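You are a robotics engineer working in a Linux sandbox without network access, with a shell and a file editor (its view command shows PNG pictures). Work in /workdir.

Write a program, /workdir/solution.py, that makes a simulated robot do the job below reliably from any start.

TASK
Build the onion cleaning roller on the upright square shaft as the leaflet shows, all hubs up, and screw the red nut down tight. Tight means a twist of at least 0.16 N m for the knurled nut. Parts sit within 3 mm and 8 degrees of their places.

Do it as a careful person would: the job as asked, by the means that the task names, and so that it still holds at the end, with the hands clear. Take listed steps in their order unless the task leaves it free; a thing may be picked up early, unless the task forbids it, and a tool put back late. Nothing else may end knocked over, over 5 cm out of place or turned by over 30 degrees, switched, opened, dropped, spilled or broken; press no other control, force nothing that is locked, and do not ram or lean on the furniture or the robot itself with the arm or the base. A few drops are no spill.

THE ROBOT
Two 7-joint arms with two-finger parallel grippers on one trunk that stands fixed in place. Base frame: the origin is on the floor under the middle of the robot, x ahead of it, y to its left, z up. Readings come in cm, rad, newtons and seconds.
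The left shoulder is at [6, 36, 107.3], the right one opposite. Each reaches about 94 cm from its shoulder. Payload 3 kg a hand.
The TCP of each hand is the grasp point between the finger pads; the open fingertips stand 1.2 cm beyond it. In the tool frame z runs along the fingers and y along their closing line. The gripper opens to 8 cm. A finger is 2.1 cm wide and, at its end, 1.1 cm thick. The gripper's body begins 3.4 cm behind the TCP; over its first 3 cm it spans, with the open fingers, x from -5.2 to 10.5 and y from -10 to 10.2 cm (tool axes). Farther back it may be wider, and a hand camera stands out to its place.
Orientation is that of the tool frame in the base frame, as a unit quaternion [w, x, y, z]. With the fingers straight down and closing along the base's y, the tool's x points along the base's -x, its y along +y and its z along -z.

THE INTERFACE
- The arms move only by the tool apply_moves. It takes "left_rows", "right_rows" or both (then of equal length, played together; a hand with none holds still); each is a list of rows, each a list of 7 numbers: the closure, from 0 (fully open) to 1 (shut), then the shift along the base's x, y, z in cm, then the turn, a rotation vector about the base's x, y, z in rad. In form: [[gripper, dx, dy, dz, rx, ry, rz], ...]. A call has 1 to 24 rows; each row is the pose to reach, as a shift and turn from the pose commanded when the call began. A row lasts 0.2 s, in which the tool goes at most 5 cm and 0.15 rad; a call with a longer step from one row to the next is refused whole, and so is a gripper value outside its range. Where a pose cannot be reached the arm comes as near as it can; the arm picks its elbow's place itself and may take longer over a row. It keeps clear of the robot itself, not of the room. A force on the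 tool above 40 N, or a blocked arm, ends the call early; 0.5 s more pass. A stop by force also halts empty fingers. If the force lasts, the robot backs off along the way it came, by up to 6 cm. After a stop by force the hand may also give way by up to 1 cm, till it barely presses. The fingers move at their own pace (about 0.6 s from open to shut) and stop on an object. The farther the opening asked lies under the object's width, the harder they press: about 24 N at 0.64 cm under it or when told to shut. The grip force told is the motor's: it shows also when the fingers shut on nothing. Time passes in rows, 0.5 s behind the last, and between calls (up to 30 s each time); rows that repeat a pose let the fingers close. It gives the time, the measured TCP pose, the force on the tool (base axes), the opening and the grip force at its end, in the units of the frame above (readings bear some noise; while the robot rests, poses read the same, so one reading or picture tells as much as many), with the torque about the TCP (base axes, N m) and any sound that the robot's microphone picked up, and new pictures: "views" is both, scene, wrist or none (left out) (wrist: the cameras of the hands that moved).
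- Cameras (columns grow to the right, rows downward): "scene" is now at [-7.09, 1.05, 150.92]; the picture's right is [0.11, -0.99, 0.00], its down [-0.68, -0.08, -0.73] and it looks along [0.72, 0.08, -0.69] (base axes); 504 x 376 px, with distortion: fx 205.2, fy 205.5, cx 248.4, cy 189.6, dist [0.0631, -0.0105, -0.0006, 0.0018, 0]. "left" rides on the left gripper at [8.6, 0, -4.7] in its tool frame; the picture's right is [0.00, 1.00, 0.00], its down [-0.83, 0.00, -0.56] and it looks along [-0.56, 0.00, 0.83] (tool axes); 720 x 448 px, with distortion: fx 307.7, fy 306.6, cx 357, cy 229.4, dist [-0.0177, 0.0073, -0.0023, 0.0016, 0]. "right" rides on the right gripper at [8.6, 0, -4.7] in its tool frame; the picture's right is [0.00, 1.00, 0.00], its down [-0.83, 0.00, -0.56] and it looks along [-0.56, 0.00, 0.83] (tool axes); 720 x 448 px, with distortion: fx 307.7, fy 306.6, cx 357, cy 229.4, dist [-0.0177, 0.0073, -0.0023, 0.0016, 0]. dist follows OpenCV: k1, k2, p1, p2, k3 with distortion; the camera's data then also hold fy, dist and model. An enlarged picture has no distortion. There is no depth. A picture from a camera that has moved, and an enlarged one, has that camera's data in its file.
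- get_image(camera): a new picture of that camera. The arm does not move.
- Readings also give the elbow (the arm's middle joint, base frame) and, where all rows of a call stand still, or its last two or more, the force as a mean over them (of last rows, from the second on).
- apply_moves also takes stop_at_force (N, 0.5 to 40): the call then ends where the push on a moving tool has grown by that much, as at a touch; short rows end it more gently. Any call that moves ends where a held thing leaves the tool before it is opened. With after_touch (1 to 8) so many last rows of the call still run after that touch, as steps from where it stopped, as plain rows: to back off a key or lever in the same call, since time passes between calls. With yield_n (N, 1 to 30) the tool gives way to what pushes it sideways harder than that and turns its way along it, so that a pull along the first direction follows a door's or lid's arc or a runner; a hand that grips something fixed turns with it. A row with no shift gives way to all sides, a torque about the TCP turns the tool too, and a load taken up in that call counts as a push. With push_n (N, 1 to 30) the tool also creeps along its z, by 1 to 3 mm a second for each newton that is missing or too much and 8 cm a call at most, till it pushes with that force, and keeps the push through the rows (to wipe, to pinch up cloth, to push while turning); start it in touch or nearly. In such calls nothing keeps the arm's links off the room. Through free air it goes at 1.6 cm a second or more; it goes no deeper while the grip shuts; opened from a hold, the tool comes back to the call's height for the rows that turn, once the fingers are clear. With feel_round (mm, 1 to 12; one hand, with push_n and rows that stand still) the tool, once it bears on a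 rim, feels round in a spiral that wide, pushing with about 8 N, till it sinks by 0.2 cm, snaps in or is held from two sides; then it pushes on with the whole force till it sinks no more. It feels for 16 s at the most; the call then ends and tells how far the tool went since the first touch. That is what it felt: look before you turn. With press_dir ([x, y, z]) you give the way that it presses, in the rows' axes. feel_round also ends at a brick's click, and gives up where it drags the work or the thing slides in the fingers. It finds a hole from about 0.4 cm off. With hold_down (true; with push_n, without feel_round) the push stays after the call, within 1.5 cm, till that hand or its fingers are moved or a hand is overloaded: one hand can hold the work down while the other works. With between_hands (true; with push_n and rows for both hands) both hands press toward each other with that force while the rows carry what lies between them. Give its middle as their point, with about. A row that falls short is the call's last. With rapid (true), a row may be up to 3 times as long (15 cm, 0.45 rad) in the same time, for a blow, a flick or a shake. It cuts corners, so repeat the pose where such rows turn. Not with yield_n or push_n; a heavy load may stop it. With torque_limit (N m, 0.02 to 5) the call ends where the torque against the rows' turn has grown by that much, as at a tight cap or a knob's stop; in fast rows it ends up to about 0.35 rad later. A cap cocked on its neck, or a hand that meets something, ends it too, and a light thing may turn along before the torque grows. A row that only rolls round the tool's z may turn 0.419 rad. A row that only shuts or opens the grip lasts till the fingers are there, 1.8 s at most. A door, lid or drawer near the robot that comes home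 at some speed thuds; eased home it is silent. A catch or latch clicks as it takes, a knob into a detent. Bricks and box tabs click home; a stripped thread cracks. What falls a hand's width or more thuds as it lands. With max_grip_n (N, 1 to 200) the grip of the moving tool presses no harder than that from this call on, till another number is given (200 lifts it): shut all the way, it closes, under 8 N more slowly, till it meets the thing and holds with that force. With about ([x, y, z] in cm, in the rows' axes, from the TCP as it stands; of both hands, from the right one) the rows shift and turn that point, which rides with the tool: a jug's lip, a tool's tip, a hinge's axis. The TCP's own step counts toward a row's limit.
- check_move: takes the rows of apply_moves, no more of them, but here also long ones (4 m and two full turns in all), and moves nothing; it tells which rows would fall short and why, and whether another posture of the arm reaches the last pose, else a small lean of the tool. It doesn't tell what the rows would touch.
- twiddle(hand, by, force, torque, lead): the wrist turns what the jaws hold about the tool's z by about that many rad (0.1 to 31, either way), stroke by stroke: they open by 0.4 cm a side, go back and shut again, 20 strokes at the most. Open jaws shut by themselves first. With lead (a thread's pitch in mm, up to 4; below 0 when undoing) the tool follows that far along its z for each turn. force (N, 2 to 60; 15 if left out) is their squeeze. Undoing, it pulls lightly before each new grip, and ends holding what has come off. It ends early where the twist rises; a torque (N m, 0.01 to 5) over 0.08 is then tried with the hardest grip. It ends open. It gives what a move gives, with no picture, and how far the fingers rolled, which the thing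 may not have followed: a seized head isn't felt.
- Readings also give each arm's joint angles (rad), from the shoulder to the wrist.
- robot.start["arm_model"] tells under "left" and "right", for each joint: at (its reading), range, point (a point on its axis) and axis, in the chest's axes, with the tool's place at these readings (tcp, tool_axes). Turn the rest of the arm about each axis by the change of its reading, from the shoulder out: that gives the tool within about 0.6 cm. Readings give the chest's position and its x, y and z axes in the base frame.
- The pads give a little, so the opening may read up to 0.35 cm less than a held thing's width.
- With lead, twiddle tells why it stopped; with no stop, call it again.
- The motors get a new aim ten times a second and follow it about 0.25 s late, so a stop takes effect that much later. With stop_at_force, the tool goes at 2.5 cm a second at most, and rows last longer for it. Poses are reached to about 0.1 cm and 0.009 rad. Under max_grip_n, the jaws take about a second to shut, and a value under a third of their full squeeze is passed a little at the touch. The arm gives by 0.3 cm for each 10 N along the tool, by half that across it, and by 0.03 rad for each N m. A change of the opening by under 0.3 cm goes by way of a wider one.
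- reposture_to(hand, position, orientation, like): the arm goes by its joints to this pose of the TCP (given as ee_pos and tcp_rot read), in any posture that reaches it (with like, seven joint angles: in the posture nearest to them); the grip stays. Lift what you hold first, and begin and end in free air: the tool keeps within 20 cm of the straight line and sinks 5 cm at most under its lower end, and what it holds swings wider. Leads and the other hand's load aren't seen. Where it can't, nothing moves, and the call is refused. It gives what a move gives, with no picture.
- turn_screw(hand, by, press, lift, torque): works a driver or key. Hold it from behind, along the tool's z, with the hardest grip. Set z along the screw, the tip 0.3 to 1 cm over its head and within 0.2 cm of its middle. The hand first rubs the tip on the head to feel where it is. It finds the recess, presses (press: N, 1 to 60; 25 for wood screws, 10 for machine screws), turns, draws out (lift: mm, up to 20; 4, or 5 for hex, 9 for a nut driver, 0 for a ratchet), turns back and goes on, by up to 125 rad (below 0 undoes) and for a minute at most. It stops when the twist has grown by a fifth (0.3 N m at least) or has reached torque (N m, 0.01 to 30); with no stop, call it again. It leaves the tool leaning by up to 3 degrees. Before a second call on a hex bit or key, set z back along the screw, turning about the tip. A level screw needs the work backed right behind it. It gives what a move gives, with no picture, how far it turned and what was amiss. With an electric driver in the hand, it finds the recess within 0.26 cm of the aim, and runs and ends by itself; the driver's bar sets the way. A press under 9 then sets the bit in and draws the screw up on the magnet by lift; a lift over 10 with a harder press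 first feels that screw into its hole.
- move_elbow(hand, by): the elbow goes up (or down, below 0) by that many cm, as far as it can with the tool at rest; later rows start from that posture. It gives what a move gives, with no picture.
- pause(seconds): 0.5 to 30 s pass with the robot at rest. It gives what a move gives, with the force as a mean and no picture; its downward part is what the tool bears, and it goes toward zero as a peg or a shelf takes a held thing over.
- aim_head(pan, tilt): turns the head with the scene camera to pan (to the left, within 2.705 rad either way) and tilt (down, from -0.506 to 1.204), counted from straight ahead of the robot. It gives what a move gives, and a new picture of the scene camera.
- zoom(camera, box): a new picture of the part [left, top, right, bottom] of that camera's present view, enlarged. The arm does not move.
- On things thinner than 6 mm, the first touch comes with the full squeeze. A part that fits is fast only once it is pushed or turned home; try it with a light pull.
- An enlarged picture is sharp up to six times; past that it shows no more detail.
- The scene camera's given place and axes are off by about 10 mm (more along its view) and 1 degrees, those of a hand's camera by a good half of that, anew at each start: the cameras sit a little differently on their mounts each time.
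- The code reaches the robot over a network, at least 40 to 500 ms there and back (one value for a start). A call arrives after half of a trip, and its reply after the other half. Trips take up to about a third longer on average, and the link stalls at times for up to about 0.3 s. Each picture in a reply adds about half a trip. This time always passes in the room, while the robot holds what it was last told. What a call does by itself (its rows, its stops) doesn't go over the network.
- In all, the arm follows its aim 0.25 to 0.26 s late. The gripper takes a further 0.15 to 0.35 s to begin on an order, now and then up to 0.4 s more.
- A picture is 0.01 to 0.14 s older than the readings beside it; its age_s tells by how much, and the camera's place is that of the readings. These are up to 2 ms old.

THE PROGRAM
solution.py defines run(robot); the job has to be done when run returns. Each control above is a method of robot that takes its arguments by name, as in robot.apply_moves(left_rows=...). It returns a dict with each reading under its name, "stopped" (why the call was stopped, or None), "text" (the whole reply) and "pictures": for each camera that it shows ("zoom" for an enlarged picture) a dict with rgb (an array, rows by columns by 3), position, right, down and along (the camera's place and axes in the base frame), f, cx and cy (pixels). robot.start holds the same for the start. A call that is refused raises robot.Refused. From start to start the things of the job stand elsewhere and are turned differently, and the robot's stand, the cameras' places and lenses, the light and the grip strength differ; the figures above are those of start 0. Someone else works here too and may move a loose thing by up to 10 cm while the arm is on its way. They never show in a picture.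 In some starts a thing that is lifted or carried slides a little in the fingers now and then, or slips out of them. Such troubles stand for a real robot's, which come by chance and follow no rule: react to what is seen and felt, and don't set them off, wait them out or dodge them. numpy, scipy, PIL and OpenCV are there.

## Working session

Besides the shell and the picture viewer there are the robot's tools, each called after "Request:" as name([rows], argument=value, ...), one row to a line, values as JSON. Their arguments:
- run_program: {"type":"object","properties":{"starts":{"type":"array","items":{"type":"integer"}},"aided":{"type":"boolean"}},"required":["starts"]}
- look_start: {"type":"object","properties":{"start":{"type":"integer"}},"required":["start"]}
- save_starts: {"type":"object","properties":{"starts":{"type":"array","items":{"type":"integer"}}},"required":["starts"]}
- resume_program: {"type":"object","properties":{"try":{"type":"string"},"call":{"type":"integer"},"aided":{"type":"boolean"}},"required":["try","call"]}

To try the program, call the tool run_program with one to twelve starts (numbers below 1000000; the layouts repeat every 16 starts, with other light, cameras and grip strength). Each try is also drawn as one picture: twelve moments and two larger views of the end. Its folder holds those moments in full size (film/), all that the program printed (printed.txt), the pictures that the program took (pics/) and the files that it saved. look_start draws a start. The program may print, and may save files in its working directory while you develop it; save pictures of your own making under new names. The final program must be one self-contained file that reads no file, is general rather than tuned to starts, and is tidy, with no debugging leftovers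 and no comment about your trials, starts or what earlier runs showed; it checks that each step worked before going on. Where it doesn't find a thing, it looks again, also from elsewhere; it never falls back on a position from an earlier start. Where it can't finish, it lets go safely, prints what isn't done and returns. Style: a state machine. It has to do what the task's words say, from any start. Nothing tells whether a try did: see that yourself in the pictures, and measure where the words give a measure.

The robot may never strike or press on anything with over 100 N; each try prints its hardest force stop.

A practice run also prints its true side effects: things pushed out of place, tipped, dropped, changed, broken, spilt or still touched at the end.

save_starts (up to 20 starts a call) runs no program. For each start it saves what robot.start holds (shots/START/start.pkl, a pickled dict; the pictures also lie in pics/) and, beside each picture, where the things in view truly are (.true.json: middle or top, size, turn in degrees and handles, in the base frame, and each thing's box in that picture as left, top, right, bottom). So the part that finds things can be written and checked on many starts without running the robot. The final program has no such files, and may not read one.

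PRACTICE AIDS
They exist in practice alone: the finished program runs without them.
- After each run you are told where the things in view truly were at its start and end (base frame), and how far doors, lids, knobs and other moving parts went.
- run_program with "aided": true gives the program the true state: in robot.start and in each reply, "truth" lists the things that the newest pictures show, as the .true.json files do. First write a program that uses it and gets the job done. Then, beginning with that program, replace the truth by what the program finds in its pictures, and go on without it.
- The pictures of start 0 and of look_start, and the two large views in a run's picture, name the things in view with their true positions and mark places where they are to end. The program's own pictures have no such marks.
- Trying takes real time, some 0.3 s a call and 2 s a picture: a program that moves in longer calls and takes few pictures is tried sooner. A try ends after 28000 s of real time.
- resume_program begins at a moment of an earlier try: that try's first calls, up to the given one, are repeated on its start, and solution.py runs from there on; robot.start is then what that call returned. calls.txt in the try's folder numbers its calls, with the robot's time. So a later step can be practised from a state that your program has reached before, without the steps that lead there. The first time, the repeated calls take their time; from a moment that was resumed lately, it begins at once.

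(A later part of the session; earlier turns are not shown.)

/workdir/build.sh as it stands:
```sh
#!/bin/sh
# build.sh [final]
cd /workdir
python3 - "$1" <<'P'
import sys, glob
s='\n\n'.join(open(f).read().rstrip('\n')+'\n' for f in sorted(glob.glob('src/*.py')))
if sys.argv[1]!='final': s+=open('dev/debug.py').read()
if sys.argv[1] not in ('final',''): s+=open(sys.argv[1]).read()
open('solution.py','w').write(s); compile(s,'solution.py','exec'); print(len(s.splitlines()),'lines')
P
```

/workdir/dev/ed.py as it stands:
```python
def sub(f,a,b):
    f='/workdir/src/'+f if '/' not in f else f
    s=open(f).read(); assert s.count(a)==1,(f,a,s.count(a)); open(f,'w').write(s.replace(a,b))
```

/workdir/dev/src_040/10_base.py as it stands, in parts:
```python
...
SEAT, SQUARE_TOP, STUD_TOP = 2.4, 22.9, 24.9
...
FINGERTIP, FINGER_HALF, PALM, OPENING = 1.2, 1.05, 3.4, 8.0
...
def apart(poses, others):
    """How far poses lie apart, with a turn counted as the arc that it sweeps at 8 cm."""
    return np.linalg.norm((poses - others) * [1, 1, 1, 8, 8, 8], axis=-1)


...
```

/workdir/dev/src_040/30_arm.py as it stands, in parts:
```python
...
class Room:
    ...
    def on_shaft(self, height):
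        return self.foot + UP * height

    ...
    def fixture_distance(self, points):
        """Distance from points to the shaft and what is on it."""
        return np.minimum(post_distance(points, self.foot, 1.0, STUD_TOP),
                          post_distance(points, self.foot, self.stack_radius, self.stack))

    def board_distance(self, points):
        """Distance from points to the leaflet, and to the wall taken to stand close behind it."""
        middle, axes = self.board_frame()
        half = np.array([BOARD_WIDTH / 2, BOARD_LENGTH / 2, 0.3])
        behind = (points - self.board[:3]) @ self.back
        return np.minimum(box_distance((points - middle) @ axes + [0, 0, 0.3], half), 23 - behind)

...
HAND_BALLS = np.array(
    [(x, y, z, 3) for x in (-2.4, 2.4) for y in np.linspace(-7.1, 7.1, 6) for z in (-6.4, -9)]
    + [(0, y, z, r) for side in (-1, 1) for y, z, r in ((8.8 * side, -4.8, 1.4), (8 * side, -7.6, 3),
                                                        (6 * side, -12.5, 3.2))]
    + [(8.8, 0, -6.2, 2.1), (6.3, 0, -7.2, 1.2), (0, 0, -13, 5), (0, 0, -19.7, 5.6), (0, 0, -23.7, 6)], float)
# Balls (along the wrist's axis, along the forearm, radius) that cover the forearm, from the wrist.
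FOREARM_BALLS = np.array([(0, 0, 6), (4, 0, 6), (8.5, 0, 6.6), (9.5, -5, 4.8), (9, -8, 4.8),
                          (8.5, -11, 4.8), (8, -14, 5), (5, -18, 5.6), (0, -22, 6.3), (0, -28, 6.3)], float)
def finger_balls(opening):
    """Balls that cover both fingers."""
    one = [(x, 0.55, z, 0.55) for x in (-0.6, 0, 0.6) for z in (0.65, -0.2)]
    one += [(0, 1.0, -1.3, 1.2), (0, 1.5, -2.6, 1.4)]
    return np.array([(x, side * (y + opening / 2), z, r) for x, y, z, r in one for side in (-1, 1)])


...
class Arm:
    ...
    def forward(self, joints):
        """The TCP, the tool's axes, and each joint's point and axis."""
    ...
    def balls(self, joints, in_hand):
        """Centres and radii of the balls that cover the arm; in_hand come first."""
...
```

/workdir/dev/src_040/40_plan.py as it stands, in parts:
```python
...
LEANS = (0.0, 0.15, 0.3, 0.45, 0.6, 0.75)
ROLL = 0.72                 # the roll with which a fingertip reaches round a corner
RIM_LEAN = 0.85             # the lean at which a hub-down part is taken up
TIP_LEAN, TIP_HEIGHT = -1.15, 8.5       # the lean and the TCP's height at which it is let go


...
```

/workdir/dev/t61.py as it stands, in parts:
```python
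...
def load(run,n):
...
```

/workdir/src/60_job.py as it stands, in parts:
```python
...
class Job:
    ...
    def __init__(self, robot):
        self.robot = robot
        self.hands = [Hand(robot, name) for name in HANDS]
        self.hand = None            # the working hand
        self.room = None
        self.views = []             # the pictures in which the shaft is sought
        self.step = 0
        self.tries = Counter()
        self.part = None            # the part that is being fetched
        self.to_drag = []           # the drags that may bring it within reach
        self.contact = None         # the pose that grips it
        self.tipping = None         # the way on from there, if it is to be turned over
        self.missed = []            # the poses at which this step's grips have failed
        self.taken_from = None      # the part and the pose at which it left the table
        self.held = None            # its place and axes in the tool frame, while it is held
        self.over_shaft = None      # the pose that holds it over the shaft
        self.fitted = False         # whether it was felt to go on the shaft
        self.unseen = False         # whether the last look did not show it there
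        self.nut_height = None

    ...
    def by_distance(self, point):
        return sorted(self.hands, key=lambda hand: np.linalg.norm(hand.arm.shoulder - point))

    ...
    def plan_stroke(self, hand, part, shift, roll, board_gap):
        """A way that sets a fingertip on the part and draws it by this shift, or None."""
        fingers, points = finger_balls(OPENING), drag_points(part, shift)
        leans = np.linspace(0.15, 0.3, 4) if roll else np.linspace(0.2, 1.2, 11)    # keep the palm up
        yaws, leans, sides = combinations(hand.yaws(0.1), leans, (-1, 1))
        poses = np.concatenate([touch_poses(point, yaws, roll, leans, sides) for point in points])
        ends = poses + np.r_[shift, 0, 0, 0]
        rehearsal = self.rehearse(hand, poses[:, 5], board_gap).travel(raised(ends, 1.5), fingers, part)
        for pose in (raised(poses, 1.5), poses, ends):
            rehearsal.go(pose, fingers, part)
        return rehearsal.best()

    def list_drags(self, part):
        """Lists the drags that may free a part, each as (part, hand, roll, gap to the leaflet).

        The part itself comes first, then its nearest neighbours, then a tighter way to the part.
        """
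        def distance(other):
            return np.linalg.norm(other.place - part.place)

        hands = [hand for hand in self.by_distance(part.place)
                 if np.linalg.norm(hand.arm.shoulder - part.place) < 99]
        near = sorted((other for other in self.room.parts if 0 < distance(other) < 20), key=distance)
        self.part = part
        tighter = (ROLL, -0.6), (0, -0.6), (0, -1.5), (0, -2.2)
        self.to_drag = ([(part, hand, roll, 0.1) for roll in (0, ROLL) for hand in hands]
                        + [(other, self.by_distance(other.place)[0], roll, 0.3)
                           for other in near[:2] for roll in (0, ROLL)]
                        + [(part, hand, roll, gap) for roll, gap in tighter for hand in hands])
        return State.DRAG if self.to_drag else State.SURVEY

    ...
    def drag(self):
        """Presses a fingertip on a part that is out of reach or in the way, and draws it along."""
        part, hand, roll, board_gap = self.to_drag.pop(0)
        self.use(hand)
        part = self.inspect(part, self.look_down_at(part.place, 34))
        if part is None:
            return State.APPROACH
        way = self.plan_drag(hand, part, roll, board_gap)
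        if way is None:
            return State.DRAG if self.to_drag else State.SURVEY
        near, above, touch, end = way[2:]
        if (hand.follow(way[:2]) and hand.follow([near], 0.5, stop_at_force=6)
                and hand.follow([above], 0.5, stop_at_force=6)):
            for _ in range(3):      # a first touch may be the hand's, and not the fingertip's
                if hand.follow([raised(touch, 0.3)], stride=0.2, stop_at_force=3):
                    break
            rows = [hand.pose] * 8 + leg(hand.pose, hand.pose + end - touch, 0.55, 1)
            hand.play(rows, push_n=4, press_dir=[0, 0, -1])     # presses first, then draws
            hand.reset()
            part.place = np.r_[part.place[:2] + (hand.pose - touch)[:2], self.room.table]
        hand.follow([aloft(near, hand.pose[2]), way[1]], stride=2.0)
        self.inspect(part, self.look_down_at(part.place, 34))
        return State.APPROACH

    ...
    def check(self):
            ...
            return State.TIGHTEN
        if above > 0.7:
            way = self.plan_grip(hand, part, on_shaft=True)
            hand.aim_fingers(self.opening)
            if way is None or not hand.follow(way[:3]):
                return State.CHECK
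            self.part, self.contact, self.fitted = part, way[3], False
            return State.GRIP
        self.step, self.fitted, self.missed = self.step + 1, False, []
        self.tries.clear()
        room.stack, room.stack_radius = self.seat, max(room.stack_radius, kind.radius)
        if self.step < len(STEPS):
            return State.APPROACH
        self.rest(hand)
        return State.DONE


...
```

View /workdir/runs/042_start494/film.png

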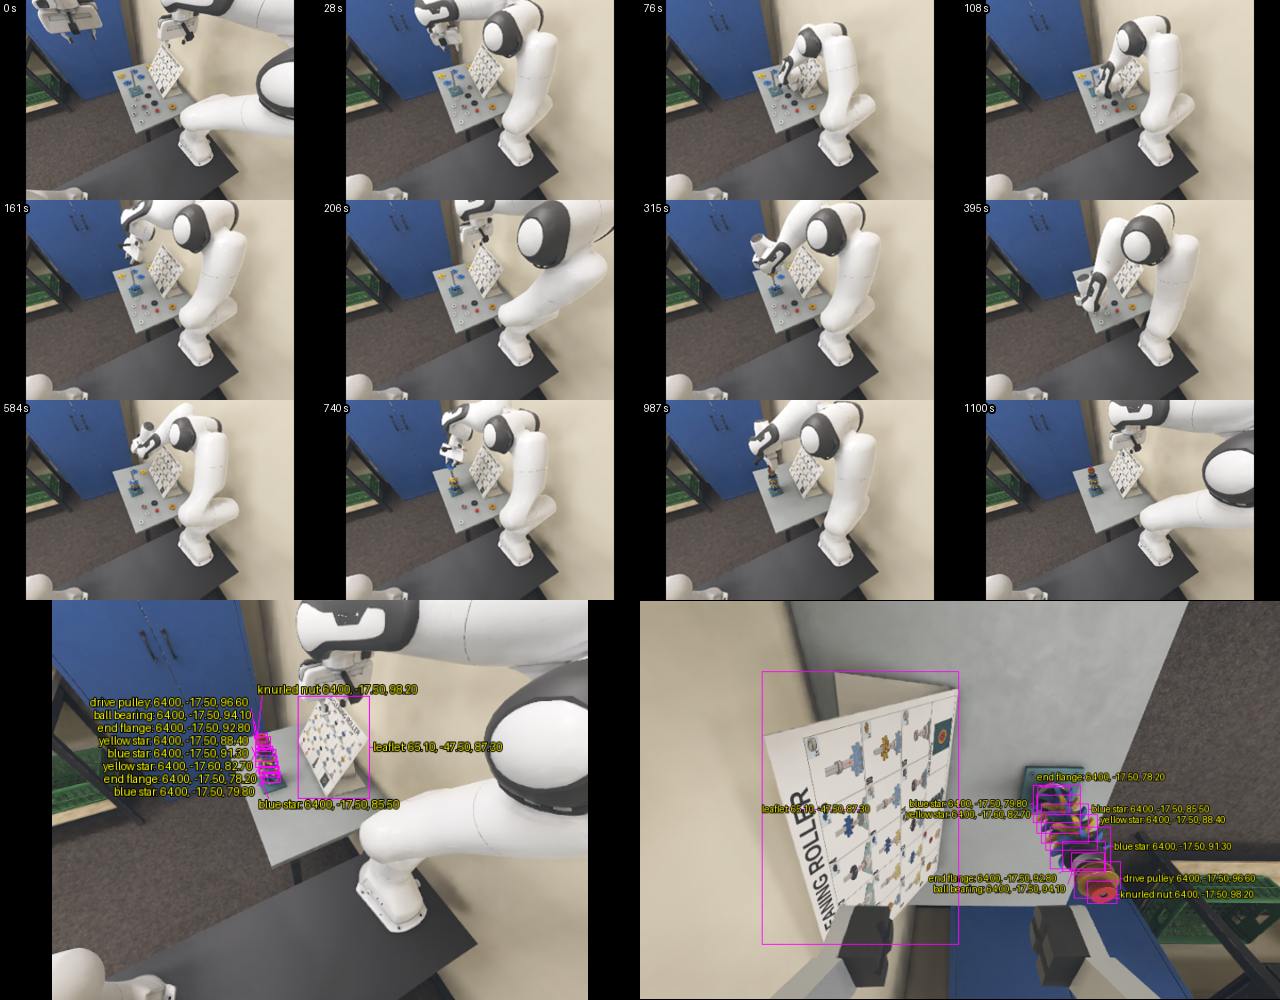

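```bash
cd /workdir/dev; cat > t72.py <<'P'
from t61 import *
cases=[('039_start318',229,[-0.26,0.9,0.39,1.59,-0.32,0.35,-3.39],'blocked'),
('042_start494',178,[-0.18,1.01,0.33,1.38,-0.35,0.62,-3.25],'blocked'),
('042_start494',178,[-0.16,1.02,0.3,1.37,-0.34,0.6,-3.25],'deflected'),
('042_start494',178,[-0.16,1.05,0.31,1.35,-0.35,0.59,-3.24],'deflected'),
('042_start494',178,[-0.18,0.89,0.33,1.42,-0.3,0.69,-3.26],'free'),
('042_start494',178,[-0.15,1.19,0.32,1.05,-0.32,0.75,-3.33],'hand touch'),
('042_start446',176,[-0.1,1.23,0.26,0.98,-0.31,0.77,-3.11],'hand touch'),
('042_start446',176,[-0.11,1.1,0.26,1.2,-0.32,0.68,-3.07],'free')]
for run,n,q,what in cases:
    ck=pickle.load(open('/workdir/runs/%s/ck.pkl'%run,'rb')); n=max(k for k in ck if k<=n)
    job=load(run,n); room=job.room; arm=job.hand.arm; J=np.array([q],float); f=finger_balls(OPENING)
    c,r=arm.balls(J,f); c=c[0]; fx=room.fixture_distance(c)-r; b=room.board_distance(c)-r
    tcp,tool,points,axes=arm.forward(J); fore=points[0,4]-points[0,3]; along=axes[0,4]*np.sign(axes[0,4]@fore); w=arm.inward*axes[0,5]
    top=room.on_shaft(STUD_TOP)-points[0,4]
    nf=len(f); nh=len(HAND_BALLS)
    print(run,what,'tcp',tcp[0],'board',room.board,'\n   shaft %.2f ball %d (hand has %d)'%(fx.min(),fx.argmin()-nf,nh),np.sort(fx)[:3],np.argsort(fx)[:3]-nf,'top in forearm',np.array([top@w,top@along,top@np.cross(w,along)]),'top in tool',(room.on_shaft(STUD_TOP)-tcp[0])@tool[0],'\n   leaflet %.2f'%b.min(),np.r_[f,HAND_BALLS,np.zeros((20,4))][b.argmin()])
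P
python3 t72.py; grep -h find_board ../runs/042*/log.txt
```

```text
039_start318 blocked tcp [ 81.39 -28.45  81.95] board [ 65.5  -37.25  73.98   4.62] 
   shaft 0.28 ball 37 (hand has 35) [0.28 3.56 4.65] [37 38  1] top in forearm [16.2   1.35 -1.  ] top in tool [ -3.18 -17.53 -19.78] 
   leaflet 4.98 [-2.4  7.1 -6.4  3. ]
042_start494 blocked tcp [ 81.81 -29.39  78.12] board [ 65.5  -37.25  73.96   4.62] 
   shaft 0.52 ball 37 (hand has 35) [0.52 1.68 3.63] [37 38 39] top in forearm [16.49 -2.41 -0.05] top in tool [ -8.32 -17.48 -22.7 ] 
   leaflet 3.12 [-2.4  7.1 -6.4  3. ]
042_start494 deflected tcp [ 82.12 -29.75  77.59] board [ 65.5  -37.25  73.96   4.62] 
   shaft 0.62 ball 37 (hand has 35) [0.62 1.52 3.26] [37 38 39] top in forearm [16.54 -3.12 -0.58] top in tool [ -8.23 -17.53 -23.61] 
   leaflet 2.65 [-2.4  7.1 -6.4  3. ]
042_start494 deflected tcp [ 82.23 -29.2   76.52] board [ 65.5  -37.25  73.96   4.62] 
   shaft 0.37 ball 37 (hand has 35) [0.37 1.22 2.73] [37 38 39] top in forearm [16.32 -3.86 -1.25] top in tool [ -8.25 -17.2  -24.61] 
   leaflet 2.51 [-2.4  7.1 -6.4  3. ]
042_start494 free tcp [ 81.98 -29.51  84.3 ] board [ 65.5  -37.25  73.96   4.62] 
   shaft 1.61 ball 37 (hand has 35) [1.61 4.76 6.15] [37 38 36] top in forearm [16.13  1.12  4.8 ] top in tool [ -9.8  -17.4  -16.79] 
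   leaflet 6.16 [-2.4  7.1 -6.4  3. ]
042_start494 hand touch tcp [ 86.41 -31.57  77.3 ] board [ 65.5  -37.25  73.96   4.62] 
   shaft 3.60 ball 38 (hand has 35) [3.6  3.91 4.47] [38 39 37] top in forearm [18.4  -7.1   2.16] top in tool [-11.51 -20.91 -24.43] 
   leaflet 1.21 [-2.4  7.1 -6.4  3. ]
042_start446 hand touch tcp [ 86.93 -31.73  76.3 ] board [ 65.5  -37.    74.     4.62] 
   shaft 3.03 ball 39 (hand has 35) [3.03 3.18 3.84] [39 38 40] top in forearm [17.76 -8.6   0.94] top in tool [-16.01 -17.26 -26.22] 
   leaflet 0.63 [-2.4  7.1 -6.4  3. ]
042_start446 free tcp [ 84.64 -30.2   77.51] board [ 65.5  -37.    74.     4.62] 
   shaft 1.39 ball 38 (hand has 35) [1.39 1.84 2.28] [38 37 39] top in forearm [16.64 -5.58  0.66] top in tool [-13.97 -15.68 -24.62] 
   leaflet 2.32 [-2.4  7.1 -6.4  3. ]
   0    0.0   find_board [ 65.5  -37.5   75.     4.61] 5.5
  20   51.7   find_board [ 65.5  -37.    73.98   4.62] 1.1
 270  810.3   find_board [ 65.5  -37.    73.98   4.63] 1.1
   0    0.0   find_board [ 67.   -39.    73.     4.53] 5.4
  22   59.2   find_board [ 65.5  -37.    74.     4.62] 1.0
   0    0.0   find_board [ 65.5  -37.    75.     4.63] 6.4
  21   53.7   find_board [ 65.5  -37.    74.01   4.63] 1.2
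   0    0.0   find_board [ 65.5  -36.    75.     4.63] 5.4
  21   49.3   find_board [ 66.   -37.25  73.96   4.63] 1.3
   0    0.0   find_board [ 67.   -37.    75.     4.61] 5.4
  24   56.2   find_board [ 65.5  -37.25  73.96   4.62] 1.7
   0    0.0   find_board [ 65.5  -37.5   75.     4.66] 5.3
  21   49.4   find_board [ 66.25 -37.    73.98   4.63] 1.4
```

```bash
cd /workdir; awk '$1>=81 && $1<=95' runs/042_start510/log.txt | grep -v "plan 0 /" | tr -s ' ' | cut -c1-200; echo; awk '$1>=84 && $1<=98' runs/042_start446/log.txt | grep -v "plan 0 /" | tr -s ' ' | cut -c1-200; echo;  awk '$1>=212 && $1<=242' runs/042_start494/log.txt | grep -v "plan 0 /" | tr -s ' ' | cut -c1-200
```

```text
 81 187.3 move right 6 {} [43.95, -35.74, 116.31] e [ 0.03 0.27 0.03 -0.19 0.12 0.22] F [0.5, -0.1, 0.1] w 4.37 q [ 0.01 -0.57 -0.01 2.39 -0.01 1.33 -0.01] 
 81 187.3 APPROACH 4 yellow star
 81 187.3 DRAG 4 yellow star
 81 187.3 plan 19 / 150 (1.5, array([86.03, -9.47, 99.29, 2.72, 0. , 0.6 ]))
 82 193.4 move right 20 {} [77.61, -14.94, 106.82] e [ 0.05 -0.13 0.13 -0.2 0.11 -0.01] F [0.1, 0.2, 0.2] w 7.95 q [ 0.29 0.6 0.14 1.28 -0.59 1.23 -1.58] 
 83 196.3 move right 11 {} [85.95, -9.46, 99.23] e [-0.02 0.02 0.03 -0.14 -0.18 -0.15] F [0.3, -0.3, -0.6] w 7.95 q [ 0.28 0.88 0.17 1.08 -0.74 0.87 -1.95] 
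 84 196.3 parts [('yellow', 90.2, -11.3, 0.92)] 0.4
 84 196.3 fit yellow star place [ 90.2 -11.36 73.98] moved [ 0.03 -0.03 0. ] turn [ 0. 0. 16.19] score 0.80 2.0
 84 196.3 plan 3 / 5 (1.35, array([ 63.98, -17.24, 96.92, 1.83, 0. , 0.45]))
 84 196.3 plan 3 / 5 (0.84, array([ 63.98, -17.24, 96.92, 1.83, 0. , 0.45]))
 84 196.3 plan 4 / 4 (0.83, array([ 64. , -17.36, 96.73, 2.13, 0. , 0.15]))
 84 196.3 plan 3 / 5 (1.17, array([ 63.98, -17.31, 96.84, 1.98, 0. , 0.3 ]))
 84 196.3 plan 3 / 4 (0.69, array([ 63.96, -17.32, 96.84, 2.28, 0. , 0.3 ]))
 84 196.3 plan 3 / 4 (0.62, array([ 63.96, -17.32, 96.84, 2.28, 0. , 0.3 ]))
 84 196.3 plan 3 / 5 (1.22, array([ 63.95, -17.33, 96.84, 2.43, 0. , 0.3 ]))
 84 196.3 plan 2 / 4 (1.15, array([ 63.94, -17.26, 96.92, 2.13, 0. , 0.45]))
 84 196.3 plan 3 / 5 (1.3, array([ 63.94, -17.34, 96.84, 2.58, 0. , 0.3 ]))
 84 196.3 plan 6 / 4818 (0.4, array([ 77.97, -11.13, 76.06, 2.12, 0. , 0.8 ]))
 85 229.5 move right 12 {} [77.94, -11.31, 104.32] e [ 0.02 -0.16 0.02 -0.04 0.03 0.19] F [0.0, -1.3, -0.5] w 7.95 q [ 0.5 0.71 -0. 1.21 -0.84 1.29 -1.34] 
 86 234.1 move right 20 {'stop_at_force': 6} [77.91, -11.16, 94.43] e [-0.01 -0.02 0.06 -0.04 0.04 0.2 ] F [-0.4, 0.6, 0.2] w 7.95 q [ 0.51 0.82 -0.02 1.27 -0.87 1.18 -1.22] 
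 87 238.7 move right 20 {'stop_at_force': 6} [77.97, -11.18, 84.48] e [ 0.05 -0.05 0.04 -0.03 -0.01 0.08] F [0.0, -0.1, -0.2] w 7.95 q [ 0.51 0.98 -0.04 1.23 -0.9 1.09 -1.13] 
 88 242.3 move right 15 {'stop_at_force': 6} [77.94, -11.15, 77.51] e [ 0.01 -0.03 0.02 -0.05 0.07 0.25] F [0.1, 0.5, -0.8] w 7.95 q [ 0.51 1.13 -0.05 1.14 -0.91 1.05 -1.08] 
 89 245.4 move right 12 {'stop_at_force': 6} [82.81, -12.4, 77.55] e [0.05 0.02 0.05 0. 0.18 0.25] F [-0.2, 0.5, -0.5] w 7.95 q [ 0.47 1.34 -0.04 0.76 -0.85 1.13 -1.24] 
 90 247.4 move right 7 {'stop_at_force': 3} [82.82, -12.49, 76.38] e [ 0.06 -0.07 0.08 0.05 0.06 0.33] F [-0.3, -0.4, 1.1] w 7.95 q [ 0.46 1.38 -0.05 0.73 -0.85 1.13 -1.24] 
 91 251.7 move right 18 {'push_n': 4, 'press_dir': [0, 0, -1]} [78.04, -11.27, 75.59] e [ 0.11 -0.15 -0.71 -0.16 -0.05 -0.01] F [3.3, -2.7, 3.1] w 7.95 q [ 0.52 1.18 -0.06 1.1 -0.9 1.04 -1.07] 
 92 256.1 move right 19 {} [77.83, -11.0, 104.2] e [-0.03 -0.01 -0.89 -0.25 -0.11 -0.2 ] F [0.7, -0.8, 0.2] w 7.95 q [ 0.52 0.72 -0.02 1.21 -0.82 1.3 -1.34] 
 92 256.1 plan 20 / 150 (1.5, array([82.05, -7.19, 99.29, 2.41, 0. , 0.6 ]))
 93 259.5 move right 12 {} [82.11, -7.22, 99.2] e [ 0.1 -0.1 -0.89 0.18 0.16 -0.08] F [-0.4, 0.3, 1.3] w 7.95 q [ 0.41 0.87 0.09 1.06 -0.71 1.08 -1.65] 
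 94 259.5 parts [('yellow', 90.1, -11.3, 0.93)] 0.4
 94 259.5 fit yellow star place [ 86.34 -11.11 73.98] moved [ 0.9 -0.9 0. ] turn [ 0. 0. -28.79] score 0.18 2.3
 94 259.5 fit yellow star place [ 86.68 -11.41 74.77] moved [ 1.24 -1.2 0.19] turn [-1.56 -2.24 58.82] score 0.26 2.2
 94 259.5 fit yellow star place [86.34 -9.33 75.78] moved [0.9 0.88 0. ] turn [ 0. 0. 15.83] score 0.20 2.1
 94 259.5 fit yellow star place [ 86.99 -11. 76.87] moved [ 1.54 -0.79 0.49] turn [-11.91 27.09 28.84] score 0.25 1.8
 94 259.5 APPROACH 4 yellow star
 95 273.9 move right 20 {} [62.01, -28.41, 113.22] e [ 0.02 0.01 -0.86 -0.16 0.04 -0.32] F [0.6, -0.5, -0.5] w 7.95 q [ 0.2 0.1 -0.04 1.76 -0.07 1.42 -0.46] 

 84 217.7 move right 6 {} [43.96, -36.01, 116.47] e [-0.05 0. 0.07 0.01 0.34 -0.14] F [-0.3, -0.1, 0.6] w 4.35 q [-0.01 -0.57 0.01 2.38 0.01 1.33 0.03] 
 84 217.7 APPROACH 4 yellow star
 84 217.7 DRAG 4 yellow star
 84 217.7 plan 20 / 150 (1.5, array([86.09, -9.28, 99.3 , 2.66, 0. , 0.6 ]))
 85 224.4 move right 20 {} [77.71, -14.85, 106.96] e [ 0.02 -0.22 0.19 -0.35 0.07 -0.24] F [-0.9, 0.5, 0.2] w 7.97 q [ 0.28 0.63 0.17 1.23 -0.6 1.28 -1.53] 
 86 228.1 move right 11 {} [85.97, -9.28, 99.19] e [-0.13 -0.07 -0.02 -0.24 0.1 -0.28] F [1.0, -0.4, -0.2] w 7.97 q [ 0.29 0.91 0.18 1.03 -0.76 0.93 -1.91] 
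 87 228.1 parts [('yellow', 90.1, -11.4, 0.91)] 0.3
 87 228.1 fit yellow star place [ 90.19 -11.37 74. ] moved [0.08 0.01 0. ] turn [ 0. 0. 16.15] score 0.82 1.8
 87 228.1 plan 4 / 5 (1.19, array([ 63.94, -17.34, 96.85, 1.93, 0. , 0.3 ]))
 87 228.1 plan 3 / 5 (0.61, array([ 63.91, -17.29, 96.93, 1.93, 0. , 0.45]))
 87 228.1 plan 4 / 4 (0.62, array([ 63.95, -17.39, 96.74, 2.08, 0. , 0.15]))
 87 228.1 plan 4 / 4 (0.7, array([ 63.94, -17.4 , 96.74, 2.23, 0. , 0.15]))
 87 228.1 plan 2 / 5 (0.93, array([ 63.89, -17.22, 96.98, 1.93, 0. , 0.6 ]))
 87 228.1 plan 3 / 5 (1.12, array([ 63.9 , -17.37, 96.85, 2.38, 0. , 0.3 ]))
 87 228.1 plan 2 / 5 (1.5, array([ 63.86, -17.23, 96.98, 2.08, 0. , 0.6 ]))
 87 228.1 plan 2 / 4 (1.5, array([ 63.87, -17.31, 96.93, 2.23, 0. , 0.45]))
 87 228.1 plan 2 / 5 (1.5, array([ 63.86, -17.23, 96.98, 2.08, 0. , 0.6 ]))
 87 228.1 plan 3 / 5 (1.07, array([ 63.89, -17.38, 96.85, 2.53, 0. , 0.3 ]))
 87 228.1 plan 6 / 4818 (0.23, array([ 78.06, -11.3 , 76.08, 2.06, 0. , 0.5 ]))
 88 261.8 move right 12 {} [78.13, -11.11, 104.27] e [ 0.03 0.12 -0.06 -0.09 0.15 -0.04] F [-1.0, 0.6, 0.3] w 7.97 q [ 0.36 0.75 0.14 1.09 -0.61 1.34 -1.45] 
 89 266.6 move right 20 {'stop_at_force': 6} [78.11, -11.32, 94.47] e [ 0.02 -0.08 0.06 -0.09 0.16 -0.03] F [-0.2, 0.2, -0.5] w 7.97 q [ 0.35 0.82 0.12 1.21 -0.64 1.18 -1.35] 
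 90 271.4 move right 20 {'stop_at_force': 6} [77.99, -11.2, 84.56] e [-0.09 0.05 0.07 -0.07 0.18 -0.01] F [-0.3, 0.2, 0.1] w 7.97 q [ 0.36 0.96 0.1 1.21 -0.68 1.05 -1.27] 
 91 275.3 move right 15 {'stop_at_force': 6} [78.07, -11.33, 77.55] e [-0.02 -0.06 0.02 -0.05 0.21 0.01] F [0.9, -0.4, 0.4] w 7.97 q [ 0.37 1.09 0.07 1.15 -0.7 0.98 -1.23] 
 92 278.3 move right 11 {'stop_at_force': 6} [82.93, -12.57, 77.54] e [ 0.02 -0.01 0. -0.03 0.23 0.03] F [0.3, -0.1, 0.4] w 7.97 q [ 0.36 1.34 0.08 0.7 -0.64 1.13 -1.4 ] 
 93 280.6 move right 7 {'stop_at_force': 3} [82.94, -12.53, 76.45] e [ 0.03 0.04 0.11 -0.02 0.25 0.04] F [-0.2, -0.4, 0.7] w 7.97 q [ 0.36 1.38 0.07 0.66 -0.64 1.13 -1.4 ] 
 94 285.0 move right 18 {'push_n': 4, 'press_dir': [0, 0, -1]} [78.17, -11.17, 76.31] e [ 0.09 0.1 -0.03 -0.31 -0.29 -0.1 ] F [0.5, -1.5, 4.6] w 7.99 q [ 0.38 1.13 0.06 1.12 -0.7 0.97 -1.22] 
 95 289.6 move right 19 {} [78.03, -11.39, 104.26] e [ 0.06 0.02 -0.17 -0.3 -0.15 -0.16] F [-0.4, 0.2, 0.6] w 7.97 q [ 0.37 0.74 0.12 1.1 -0.6 1.33 -1.45] 
 95 289.6 plan 21 / 150 (1.5, array([82.26, -6.75, 99.3 , 2.36, 0. , 0.6 ]))
 96 292.9 move right 11 {} [82.24, -6.7, 99.18] e [ 0.06 0.11 -0.23 -0.23 -0.01 -0.28] F [0.0, -0.4, -0.2] w 7.97 q [ 0.42 0.92 0.11 0.96 -0.72 1.17 -1.62] 
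 97 292.9 parts [('yellow', 85.3, -10.1, 0.9)] 0.4
 97 292.9 fit yellow star place [ 85.34 -10.03 74. ] moved [0.02 0.06 0. ] turn [ 0. 0. 16.15] score 0.82 1.9
 97 292.9 APPROACH 4 yellow star
 97 292.9 plan 3 / 5 (1.08, array([ 63.89, -17.38, 96.85, 2.53, 0. , 0.3 ]))
 98 300.8 move right 19 {} [83.14, -9.43, 83.29] e [-0.08 -0.03 0.01 -0.21 -0.22 0.01] F [-0.4, -0.2, -0.9] w 4.58 q [ 0.2 1.09 0.26 1.06 -0.56 0.83 -2.17] 

 212 639.7 move right 20 {} [64.08, -17.46, 102.42] e [ 0.03 -0.01 0.06 0.09 -0.06 -0.12] F [-0.8, 0.7, -0.3] w 2.81 q [ 0.09 0.32 0.26 1.75 -0.13 1.24 -0.22] 
 213 639.7 fit white spacer place [ 64.01 -17.37 100.82] moved [-0.04 0.06 0.23] turn [ 0.31 0.4 -0.07] score 0.53 0.8
 213 639.7 plan 15 / 18 (1.02, array([ 64.04, -17.5 , 95.96, 0.62, -0.01, 0.15]))
 213 639.7 THREAD 9 white spacer
 214 642.3 move right 4 {} [64.04, -17.52, 101.45] e [-0.04 -0.02 0.06 0.05 -0.15 -0.22] F [-1.2, 0.7, -0.1] w 2.81 q [ 0.09 0.32 0.26 1.77 -0.14 1.21 -0.21] 
 215 644.2 move right 6 {'stop_at_force': 6} [64.06, -17.48, 99.34] e [-0.02 0.02 0.14 0.2 -0.22 -0.22] F [0.0, 0.8, -0.6] w 2.81 q [ 0.1 0.35 0.25 1.79 -0.15 1.16 -0.2 ] 
 216 647.7 move right 14 {'stop_at_force': 8} [64.06, -17.49, 96.13] e [-0.02 0.01 0.1 0.2 -0.22 -0.22] F [-0.5, -0.4, -0.3] w 2.81 q [ 0.1 0.38 0.25 1.82 -0.16 1.09 -0.19] 
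 217 648.9 move right 1 {} [64.06, -17.49, 96.12] e [-0.02 0.01 0.09 0.05 -0.15 -0.22] F [-0.1, -0.1, 0.3] w 4.4 q [ 0.1 0.38 0.25 1.82 -0.16 1.09 -0.19] 
 217 648.9 CHECK 9 white spacer
 218 650.8 move right 6 {} [64.03, -17.44, 105.38] e [-0.05 0.06 0.11 0.05 -0.15 -0.22] F [0.9, -0.3, -0.6] w 4.4 q [ 0.1 0.29 0.26 1.71 -0.13 1.29 -0.22] 
 219 650.8 fit white spacer place [ 63.92 -17.51 89.36] moved [-0.06 -0.04 -0.2 ] turn [0. 0. 0.] score 0.55 0.9
 219 650.8 colour 0.95888263
 219 650.8 APPROACH 10 blue star
 219 650.8 plan 7 / 19 (0.01, array([ 63.98, -17.79, 96.95, -1.6 , -0. , 0.75]))
 220 657.2 move right 20 {} [82.04, -26.0, 104.68] e [ 0.03 -0.07 0.15 -0.01 -0.03 -0.08] F [0.7, -1.2, 0.7] w 4.64 q [-0.04 0.76 0.06 1.08 0.57 1.33 1.46] 
 221 661.2 move right 17 {} [88.24, -28.93, 81.69] e [-0.04 -0.07 0.11 -0.14 0.14 -0.15] F [0.3, 0.5, 0.0] w 4.64 q [-0.03 1.06 0.14 1.23 0.96 0.46 1.59] 
 222 661.2 parts [('blue', 92.0, -25.3, 0.88)] 0.3
 222 661.2 fit blue star place [ 91.93 -25.23 73.96] moved [-0.06 0.11 0. ] turn [ 0. 0. 18.28] score 0.76 1.9
 222 661.2 plan 1 / 5 (0.0, array([ 64.12, -17.76, 96.95, -1.13, 0. , 0.75]))
 222 661.2 GRIP 10 blue star
 223 665.5 move right 5 {} [90.54, -26.59, 78.33] e [ 0.01 -0.02 0.12 -0.03 0.14 -0.07] F [-0.2, 0.8, 0.5] w 4.64 q [0.03 1.24 0.1 0.99 0.91 0.48 1.69] 
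 224 667.8 move right 8 {'stop_at_force': 6} [91.74, -25.46, 76.57] e [ 0.02 -0.02 0.12 -0.02 0.15 -0.06] F [-0.8, -0.5, 1.4] w 4.64 q [0.06 1.37 0.07 0.8 0.86 0.52 1.77] 
 225 669.5 move right 1 {} [91.73, -25.46, 76.56] e [ 0.01 -0.02 0.11 -0.02 0.15 -0.06] F [-0.8, 0.6, 0.3] w 3.06 q [0.06 1.37 0.07 0.8 0.86 0.52 1.77] 
 226 671.0 move right 4 {} [89.96, -27.05, 79.06] e [-0.02 0.03 0.05 -0.01 0.15 -0.05] F [-0.2, -0.4, -0.9] w 3.06 q [0.01 1.2 0.11 1.06 0.92 0.47 1.66] 
 226 671.0 CARRY 10 blue star
 226 671.0 SET_DOWN 10 blue star
 226 671.0 plan 1 / 19 (1.11, array([ 91.71, -25.44, 76.56, -2.38, 0. , 0.75]))
 227 673.0 move right 6 {'stop_at_force': 8} [91.71, -25.41, 79.51] e [-0.02 0.02 0.05 -0.01 0.17 -0.05] F [-0.4, -0.5, -0.2] w 3.06 q [0.06 1.28 0.07 0.9 0.87 0.52 1.77] 
 228 675.9 move right 11 {'stop_at_force': 4} [91.71, -25.44, 76.59] e [-0.02 -0. 0.12 -0.01 0.17 -0.05] F [0.0, -0.4, 0.0] w 3.06 q [0.06 1.37 0.07 0.81 0.86 0.52 1.77] 
 229 677.2 move right 1 {} [91.71, -25.45, 76.6] e [-0.02 -0.01 0.13 -0.01 0.17 -0.05] F [0.2, 0.8, 0.3] w 4.63 q [0.06 1.37 0.07 0.81 0.86 0.52 1.77] 
 230 679.0 move right 6 {} [90.01, -27.12, 79.11] e [ 0.03 -0.04 0.1 0.01 0.17 -0.04] F [0.3, 0.4, -0.7] w 4.63 q [0.01 1.2 0.12 1.06 0.92 0.47 1.66] 
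 230 679.0 DRAG 10 blue star
 231 679.0 parts [('blue', 91.9, -25.2, 0.87)] 0.2
 231 679.0 fit blue star place [ 91.93 -25.2 73.96] moved [-0. 0.04 0. ] turn [ 0. 0. 18.13] score 0.75 1.7
 231 679.0 plan 2 / 4818 (0.41, array([ 85.87, -27.37, 76.81, -2.68, 0. , 0.9 ]))
 231 679.0 plan 2 / 5 (0.83, array([ 64.16, -17.73, 96.95, -0.98, 0. , 0.75]))
 231 679.0 plan 22 / 4818 (1.22, array([ 88.86, -26.18, 76.04, -2.38, 0. , 0.8 ]))
 232 700.3 move right 6 {'stop_at_force': 6} [88.84, -26.19, 77.59] e [-0.03 -0.02 0.15 -0.28 0.15 -0.11] F [-0.2, 0.1, 0.0] w 8.0 q [-0.03 1.19 0.21 1.12 0.99 0.39 1.52] 
 233 702.5 move right 8 {'stop_at_force': 6} [91.43, -27.63, 77.56] e [-0.04 0.05 0.12 -0.22 0.19 -0.07] F [0.8, -0.8, -0.2] w 8.0 q [-0.01 1.31 0.14 0.91 0.92 0.49 1.64] 
 234 704.8 move right 8 {'stop_at_force': 3} [91.48, -27.68, 76.38] e [ 0.01 0. 0.15 -0.19 0.21 -0.17] F [0.0, 0.4, 1.0] w 8.0 q [-0.01 1.35 0.14 0.86 0.91 0.5 1.64] 
 235 708.3 move right 14 {'push_n': 4, 'press_dir': [0, 0, -1]} [88.86, -26.21, 75.79] e [-0.01 -0.03 -0.44 -0.21 -0.02 -0.25] F [-0.6, 0.5, 0.3] w 8.0 q [-0.03 1.24 0.22 1.08 0.99 0.39 1.51] 
 236 710.4 move right 7 {} [89.9, -27.02, 79.04] e [-0.08 0.04 -0.51 -0.18 0.16 -0.08] F [0.2, 0.1, -0.4] w 8.0 q [0.01 1.19 0.12 1.06 0.91 0.47 1.66] 
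 237 710.4 parts [('blue', 91.9, -25.2, 0.87)] 0.3
 237 710.4 fit blue star place [ 90.1 -23.5 73.96] moved [0.77 0.23 0. ] turn [ 0. 0. -34.49] score 0.19 2.1
 237 710.4 fit blue star place [ 90.02 -24.53 74.08] moved [ 0.69 -0.8 -0.48] turn [-19.97 -22.69 -7.01] score 0.23 2.1
 237 710.4 fit blue star place [ 88.97 -23.85 75.76] moved [-0.36 -0.13 0. ] turn [0. 0. 2.17] score 0.19 2.3
 237 710.4 fit blue star place [ 89.7 -23.08 76.03] moved [ 0.37 0.65 -0.33] turn [-0.15 12.93 4.14] score 0.21 2.0
 237 710.4 APPROACH 10 blue star
 237 710.4 plan 6 / 19 (0.6, array([ 64.02, -17.79, 96.95, -1.45, 0. , 0.75]))
 238 721.8 move right 5 {} [88.76, -29.26, 81.68] e [-0.03 0.01 -0.47 -0.17 0.06 -0.19] F [-0.2, 0.2, 0.3] w 4.62 q [-0.07 1.11 0.14 1.13 0.88 0.61 1.54] 
 239 721.8 parts [('blue', 91.9, -25.2, 0.88)] 0.3
 239 721.8 fit blue star place [ 91.93 -25.19 73.96] moved [0.03 0.03 0. ] turn [ 0. 0. 18.13] score 0.76 2.0
 239 721.8 plan 2 / 5 (0.58, array([ 64.17, -17.73, 96.95, -0.98, 0. , 0.75]))
 239 721.8 GRIP 10 blue star
 240 726.0 move right 5 {} [90.87, -26.8, 78.3] e [ 0.1 -0.06 -0.48 -0.16 0.07 -0.2 ] F [-0.2, -0.9, 0.3] w 4.62 q [-0.01 1.3 0.12 0.87 0.83 0.65 1.64] 
 241 728.1 move right 7 {'stop_at_force': 6} [91.74, -25.37, 76.56] e [-0. 0.06 -0.47 -0.15 0.07 -0.21] F [0.2, 0.1, -0.1] w 4.62 q [0.03 1.45 0.09 0.65 0.78 0.69 1.72] 
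 242 729.9 move right 1 {} [91.74, -25.39, 76.57] e [-0. 0.04 -0.46 -0.2 -0.07 -0.26] F [-0.1, 0.2, 0.5] w 3.05 q [0.03 1.45 0.09 0.65 0.79 0.69 1.72] 
```

```bash
cd /workdir; cp -r src dev/src_042; PYTHONPATH=dev python3 - <<'P'
from ed import sub
sub('30_arm.py','(8.5, 0, 6.6)','(9.2, 0, 6.6)')
sub('60_job.py','''        self.to_drag = []           # the drags that may bring it within reach
''','''        self.to_drag = []           # the drags that may bring it within reach
        self.strokes = []           # the poses at which this step's drags have begun
''')
sub('60_job.py','''        ends = poses + np.r_[shift, 0, 0, 0]
''','''        for tried in self.strokes:
            poses = poses[apart(poses, tried) > 2]
        ends = poses + np.r_[shift, 0, 0, 0]
''')
sub('60_job.py','''        near, above, touch, end = way[2:]
''','''        near, above, touch, end = way[2:]
        self.strokes.append(touch)
''')
sub('60_job.py','''        self.step, self.fitted, self.missed = self.step + 1, False, []
''','''        self.step, self.fitted, self.missed, self.strokes = self.step + 1, False, [], []
''')
sub('60_job.py','''        self.to_drag = ([(part, hand, roll, 0.1) for roll in (0, ROLL) for hand in hands]
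                        + [(other, self.by_distance(other.place)[0], roll, 0.3)
                           for other in near[:2] for roll in (0, ROLL)]
                        + [(part, hand, roll, gap) for roll, gap in tighter for hand in hands])
''','''        self.to_drag = ([(part, hand, roll, gap) for roll, gap in ROOMY_DRAGS for hand in hands]
                        + [(other, self.by_distance(other.place)[0], roll, 1.4)
                           for other in near[:2] for roll in (0, ROLL)]
                        + [(part, hand, roll, gap) for roll, gap in TIGHT_DRAGS for hand in hands])
''')
sub('60_job.py','''        tighter = (ROLL, -0.6), (0, -0.6), (0, -1.5), (0, -2.2)
''','')
sub('40_plan.py','''ROLL = 0.72                 # the roll with which a fingertip reaches round a corner
''','''ROLL = 0.72                 # the roll with which a fingertip reaches round a corner
ROOMY_DRAGS = ((0, 1.4), (ROLL, 1.4), (ROLL, 0.1), (0, 0.1))    # each as (roll, gap to the leaflet)
TIGHT_DRAGS = ((ROLL, -0.6), (0, -0.6), (0, -1.5), (0, -2.2))
''')
P
sed -n '/def list_drags/,/def plan_placing/p' src/60_job.py
time T=560 dev/mockall.sh 14:0:8:93:-44 14:0:8:91:-36 14:0:8:93:-39 14:0:8:93:-35 14:0:8:90:-34 14:0:4:90:-11 14:0:10:92:-25 14:0:8:90:-36
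```

```text
    def list_drags(self, part):
        """Lists the drags that may free a part, each as (part, hand, roll, gap to the leaflet).

        The part itself comes first, then its nearest neighbours, then a tighter way to the part.
        """
        def distance(other):
            return np.linalg.norm(other.place - part.place)

        hands = [hand for hand in self.by_distance(part.place)
                 if np.linalg.norm(hand.arm.shoulder - part.place) < 99]
        near = sorted((other for other in self.room.parts if 0 < distance(other) < 20), key=distance)
        self.part = part
        self.to_drag = ([(part, hand, roll, gap) for roll, gap in ROOMY_DRAGS for hand in hands]
                        + [(other, self.by_distance(other.place)[0], roll, 1.4)
                           for other in near[:2] for roll in (0, ROLL)]
                        + [(part, hand, roll, gap) for roll, gap in TIGHT_DRAGS for hand in hands])
        return State.DRAG if self.to_drag else State.SURVEY

    def plan_placing(self, hand, held, spot=None, square=False, part=None):
14 0 ok 35 [1.47 0.04] U 8@91,-36 SURVEY8 A8 DRAG8[ 91. -36.]r DRAG8[ 91. -36.]r by[-6.9  4. ] A8
14 0 ok 140 [0.28 0.04] U 8@93,-44 SURVEY8 A8 DRAG8[ 93. -44.]r DRAG8[ 93. -44.]r DRAG8[ 93. -44.]r by[-2.1  7.7] A8 A8 DRAG8[ 91. -36.]r DRAG8[ 91. -36.]r by[-2.1  2.1] A8
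14 0 ok 114 [1.87 0.13] U 8@93,-39 SURVEY8 A8 DRAG8[ 93. -39.]r DRAG8[ 93. -39.]r by[-2.5  4.3] A8 A8 DRAG8[ 90. -35.]r DRAG8[ 90. -35.]r by[-6.9  4. ] A8
14 0 ok 20 [1.86 0.07] U 8@90,-34 SURVEY8 A8 DRAG8[ 90. -34.]r by[-4.8  1.3] A8
14 0 ok 46 [1.67 0.21] U 8@93,-35 SURVEY8 A8 DRAG8[ 93. -35.]r DRAG8[ 93. -35.]r by[-7.7  2.1] A8
14 0 ok 2 [3.47 0.01] U 10@92,-25 SURVEY10 10:[ 92. -25.]0.75
14 0 ok 40 [1.46 0.34] U 8@90,-36 SURVEY8 A8 DRAG8[ 90. -36.]r DRAG8[ 90. -36.]r by[-5.7  5.7] A8
14 0 ok 65 [9.   0.06] U 4@90,-11 SURVEY4 A4 DRAG4[ 90. -11.]r by[-5.  0.] A4
real	3m58.297s
user	7m22.946s
sys	0m21.256s
```

```bash
cd /workdir; PYTHONPATH=dev python3 - <<'P'
from ed import sub
sub('60_job.py','[0], roll, 1.4)','[0], roll, 0.3)')
P
A=""; for s in 0 1 2 3 4 5 6 7 8 9 10 11 12 13 15; do A="$A $s:0 $s:3"; done; time T=560 dev/mockall.sh $A 2>&1 | cut -c1-260
```

```text
0 0 ok 34 [1.98 0.02] U 8:[90. 32.]0.75 U U
0 3 ok 34 [1.56 0.1 ] U U 8:[88. 28.]0.75 U U
1 0 ok 38 [2.14 0.3 ] U U 14:[ 90. -26.]0.60
1 3 ok 38 [1.1  0.01] U 14:[ 91. -24.]0.75
2 0 ok 39 [1.27 0.08] U U
2 3 ok 40 [2.16 0.22] U
3 0 ok 34 [1.77 0.08] 8:[92. 30.]0.60 14:[ 92. -26.]0.45 U
3 3 ok 34 [1.   0.06] U 8:[91. 32.]0.45 U 14:[ 92. -24.]0.60 U
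4 0 ok 31 [0.88 0.02] A1 1:[81. -5.]0.75 U U 14:[ 91. -24.]0.45 U
4 3 ok 31 [2.84 0.15] 1:[78. -2.]0.60 U U
5 0 ok 38 [1.87 0.19] 1:[78. -3.]0.45 8:[88. 35.]0.45 U
5 3 ok 38 [2.04 0.04] 1:[82. -3.]0.75 U 8:[90. 33.]0.75
6 0 ok 23 [2.44 0.19] U 6:[80. 11.]0.60 U U
6 3 ok 24 [2.12 0.11] U 6:[82. 15.]0.45 U 14:[ 91. -27.]0.45 U
7 0 ok 34 [2.3  0.18] U 8:[92. 33.]0.45 U U
7 3 ok 33 [2.32 0.07] 1:[80. -2.]0.60 U U 14:[ 90. -26.]0.45 U
8 0 ok 52 [1.93 0.21] U A8 DRAG8[94. 31.]l by[-8.  0.] A8 14:[ 90. -26.]0.60 U
8 3 ok 53 [2.12 0.18] U A8 DRAG8[93. 27.]l by[-6.9  4. ] A8 U U
9 3 ok 29 [1.26 0.07] 1:[81. -5.]0.45 U 6:[81.  9.]0.75 8:[89. 32.]0.45 U
9 0 ok 38 [1.83 0.01] 1:[80. -4.]0.60 2:[81.  7.]0.75 8:[92. 34.]0.60 U
10 0 ok 41 [2.39 0.21] U U 8:[92. 33.]0.60
10 3 ok 39 [2.44 0.26] U U U
11 0 ok 26 [2.2  0.15] 1:[81. -2.]0.75 U 8:[93. 34.]0.75 U
11 3 ok 33 [1.49 0.12] 0:[73. -6.]0.45 1:[78.  0.]0.75 U 8:[92. 33.]0.45 14:[ 91. -24.]0.45
12 0 ok 36 [1.57 0.01] 1:[79. -2.]0.60 U
12 3 ok 40 [2.   0.19] U U 11:[ 84. -10.]0.45 14:[ 90. -27.]0.45
13 0 ok 40 [2.44 0.06] U 8:[91. 31.]0.60 U 14:[ 88. -26.]0.60
13 3 ok 40 [1.76 0.12] U 8:[91. 31.]0.75 U U
15 0 ok 47 [2.22 0.01] 1:[80.  8.]0.45 8:[90. 44.]0.60 U 15:[ 74. -18.]0.60 U
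15 3 ok 40 [1.22 0.13] 1:[77. 10.]0.60 6:[79. 22.]0.60 8:[89. 42.]0.75 U 15:[ 75. -14.]0.45
real	9m33.:00s
user	17m28.929s
sys	0m49.619s
```

```bash
cd /workdir; ./build.sh
```

```text
1750 lines
```

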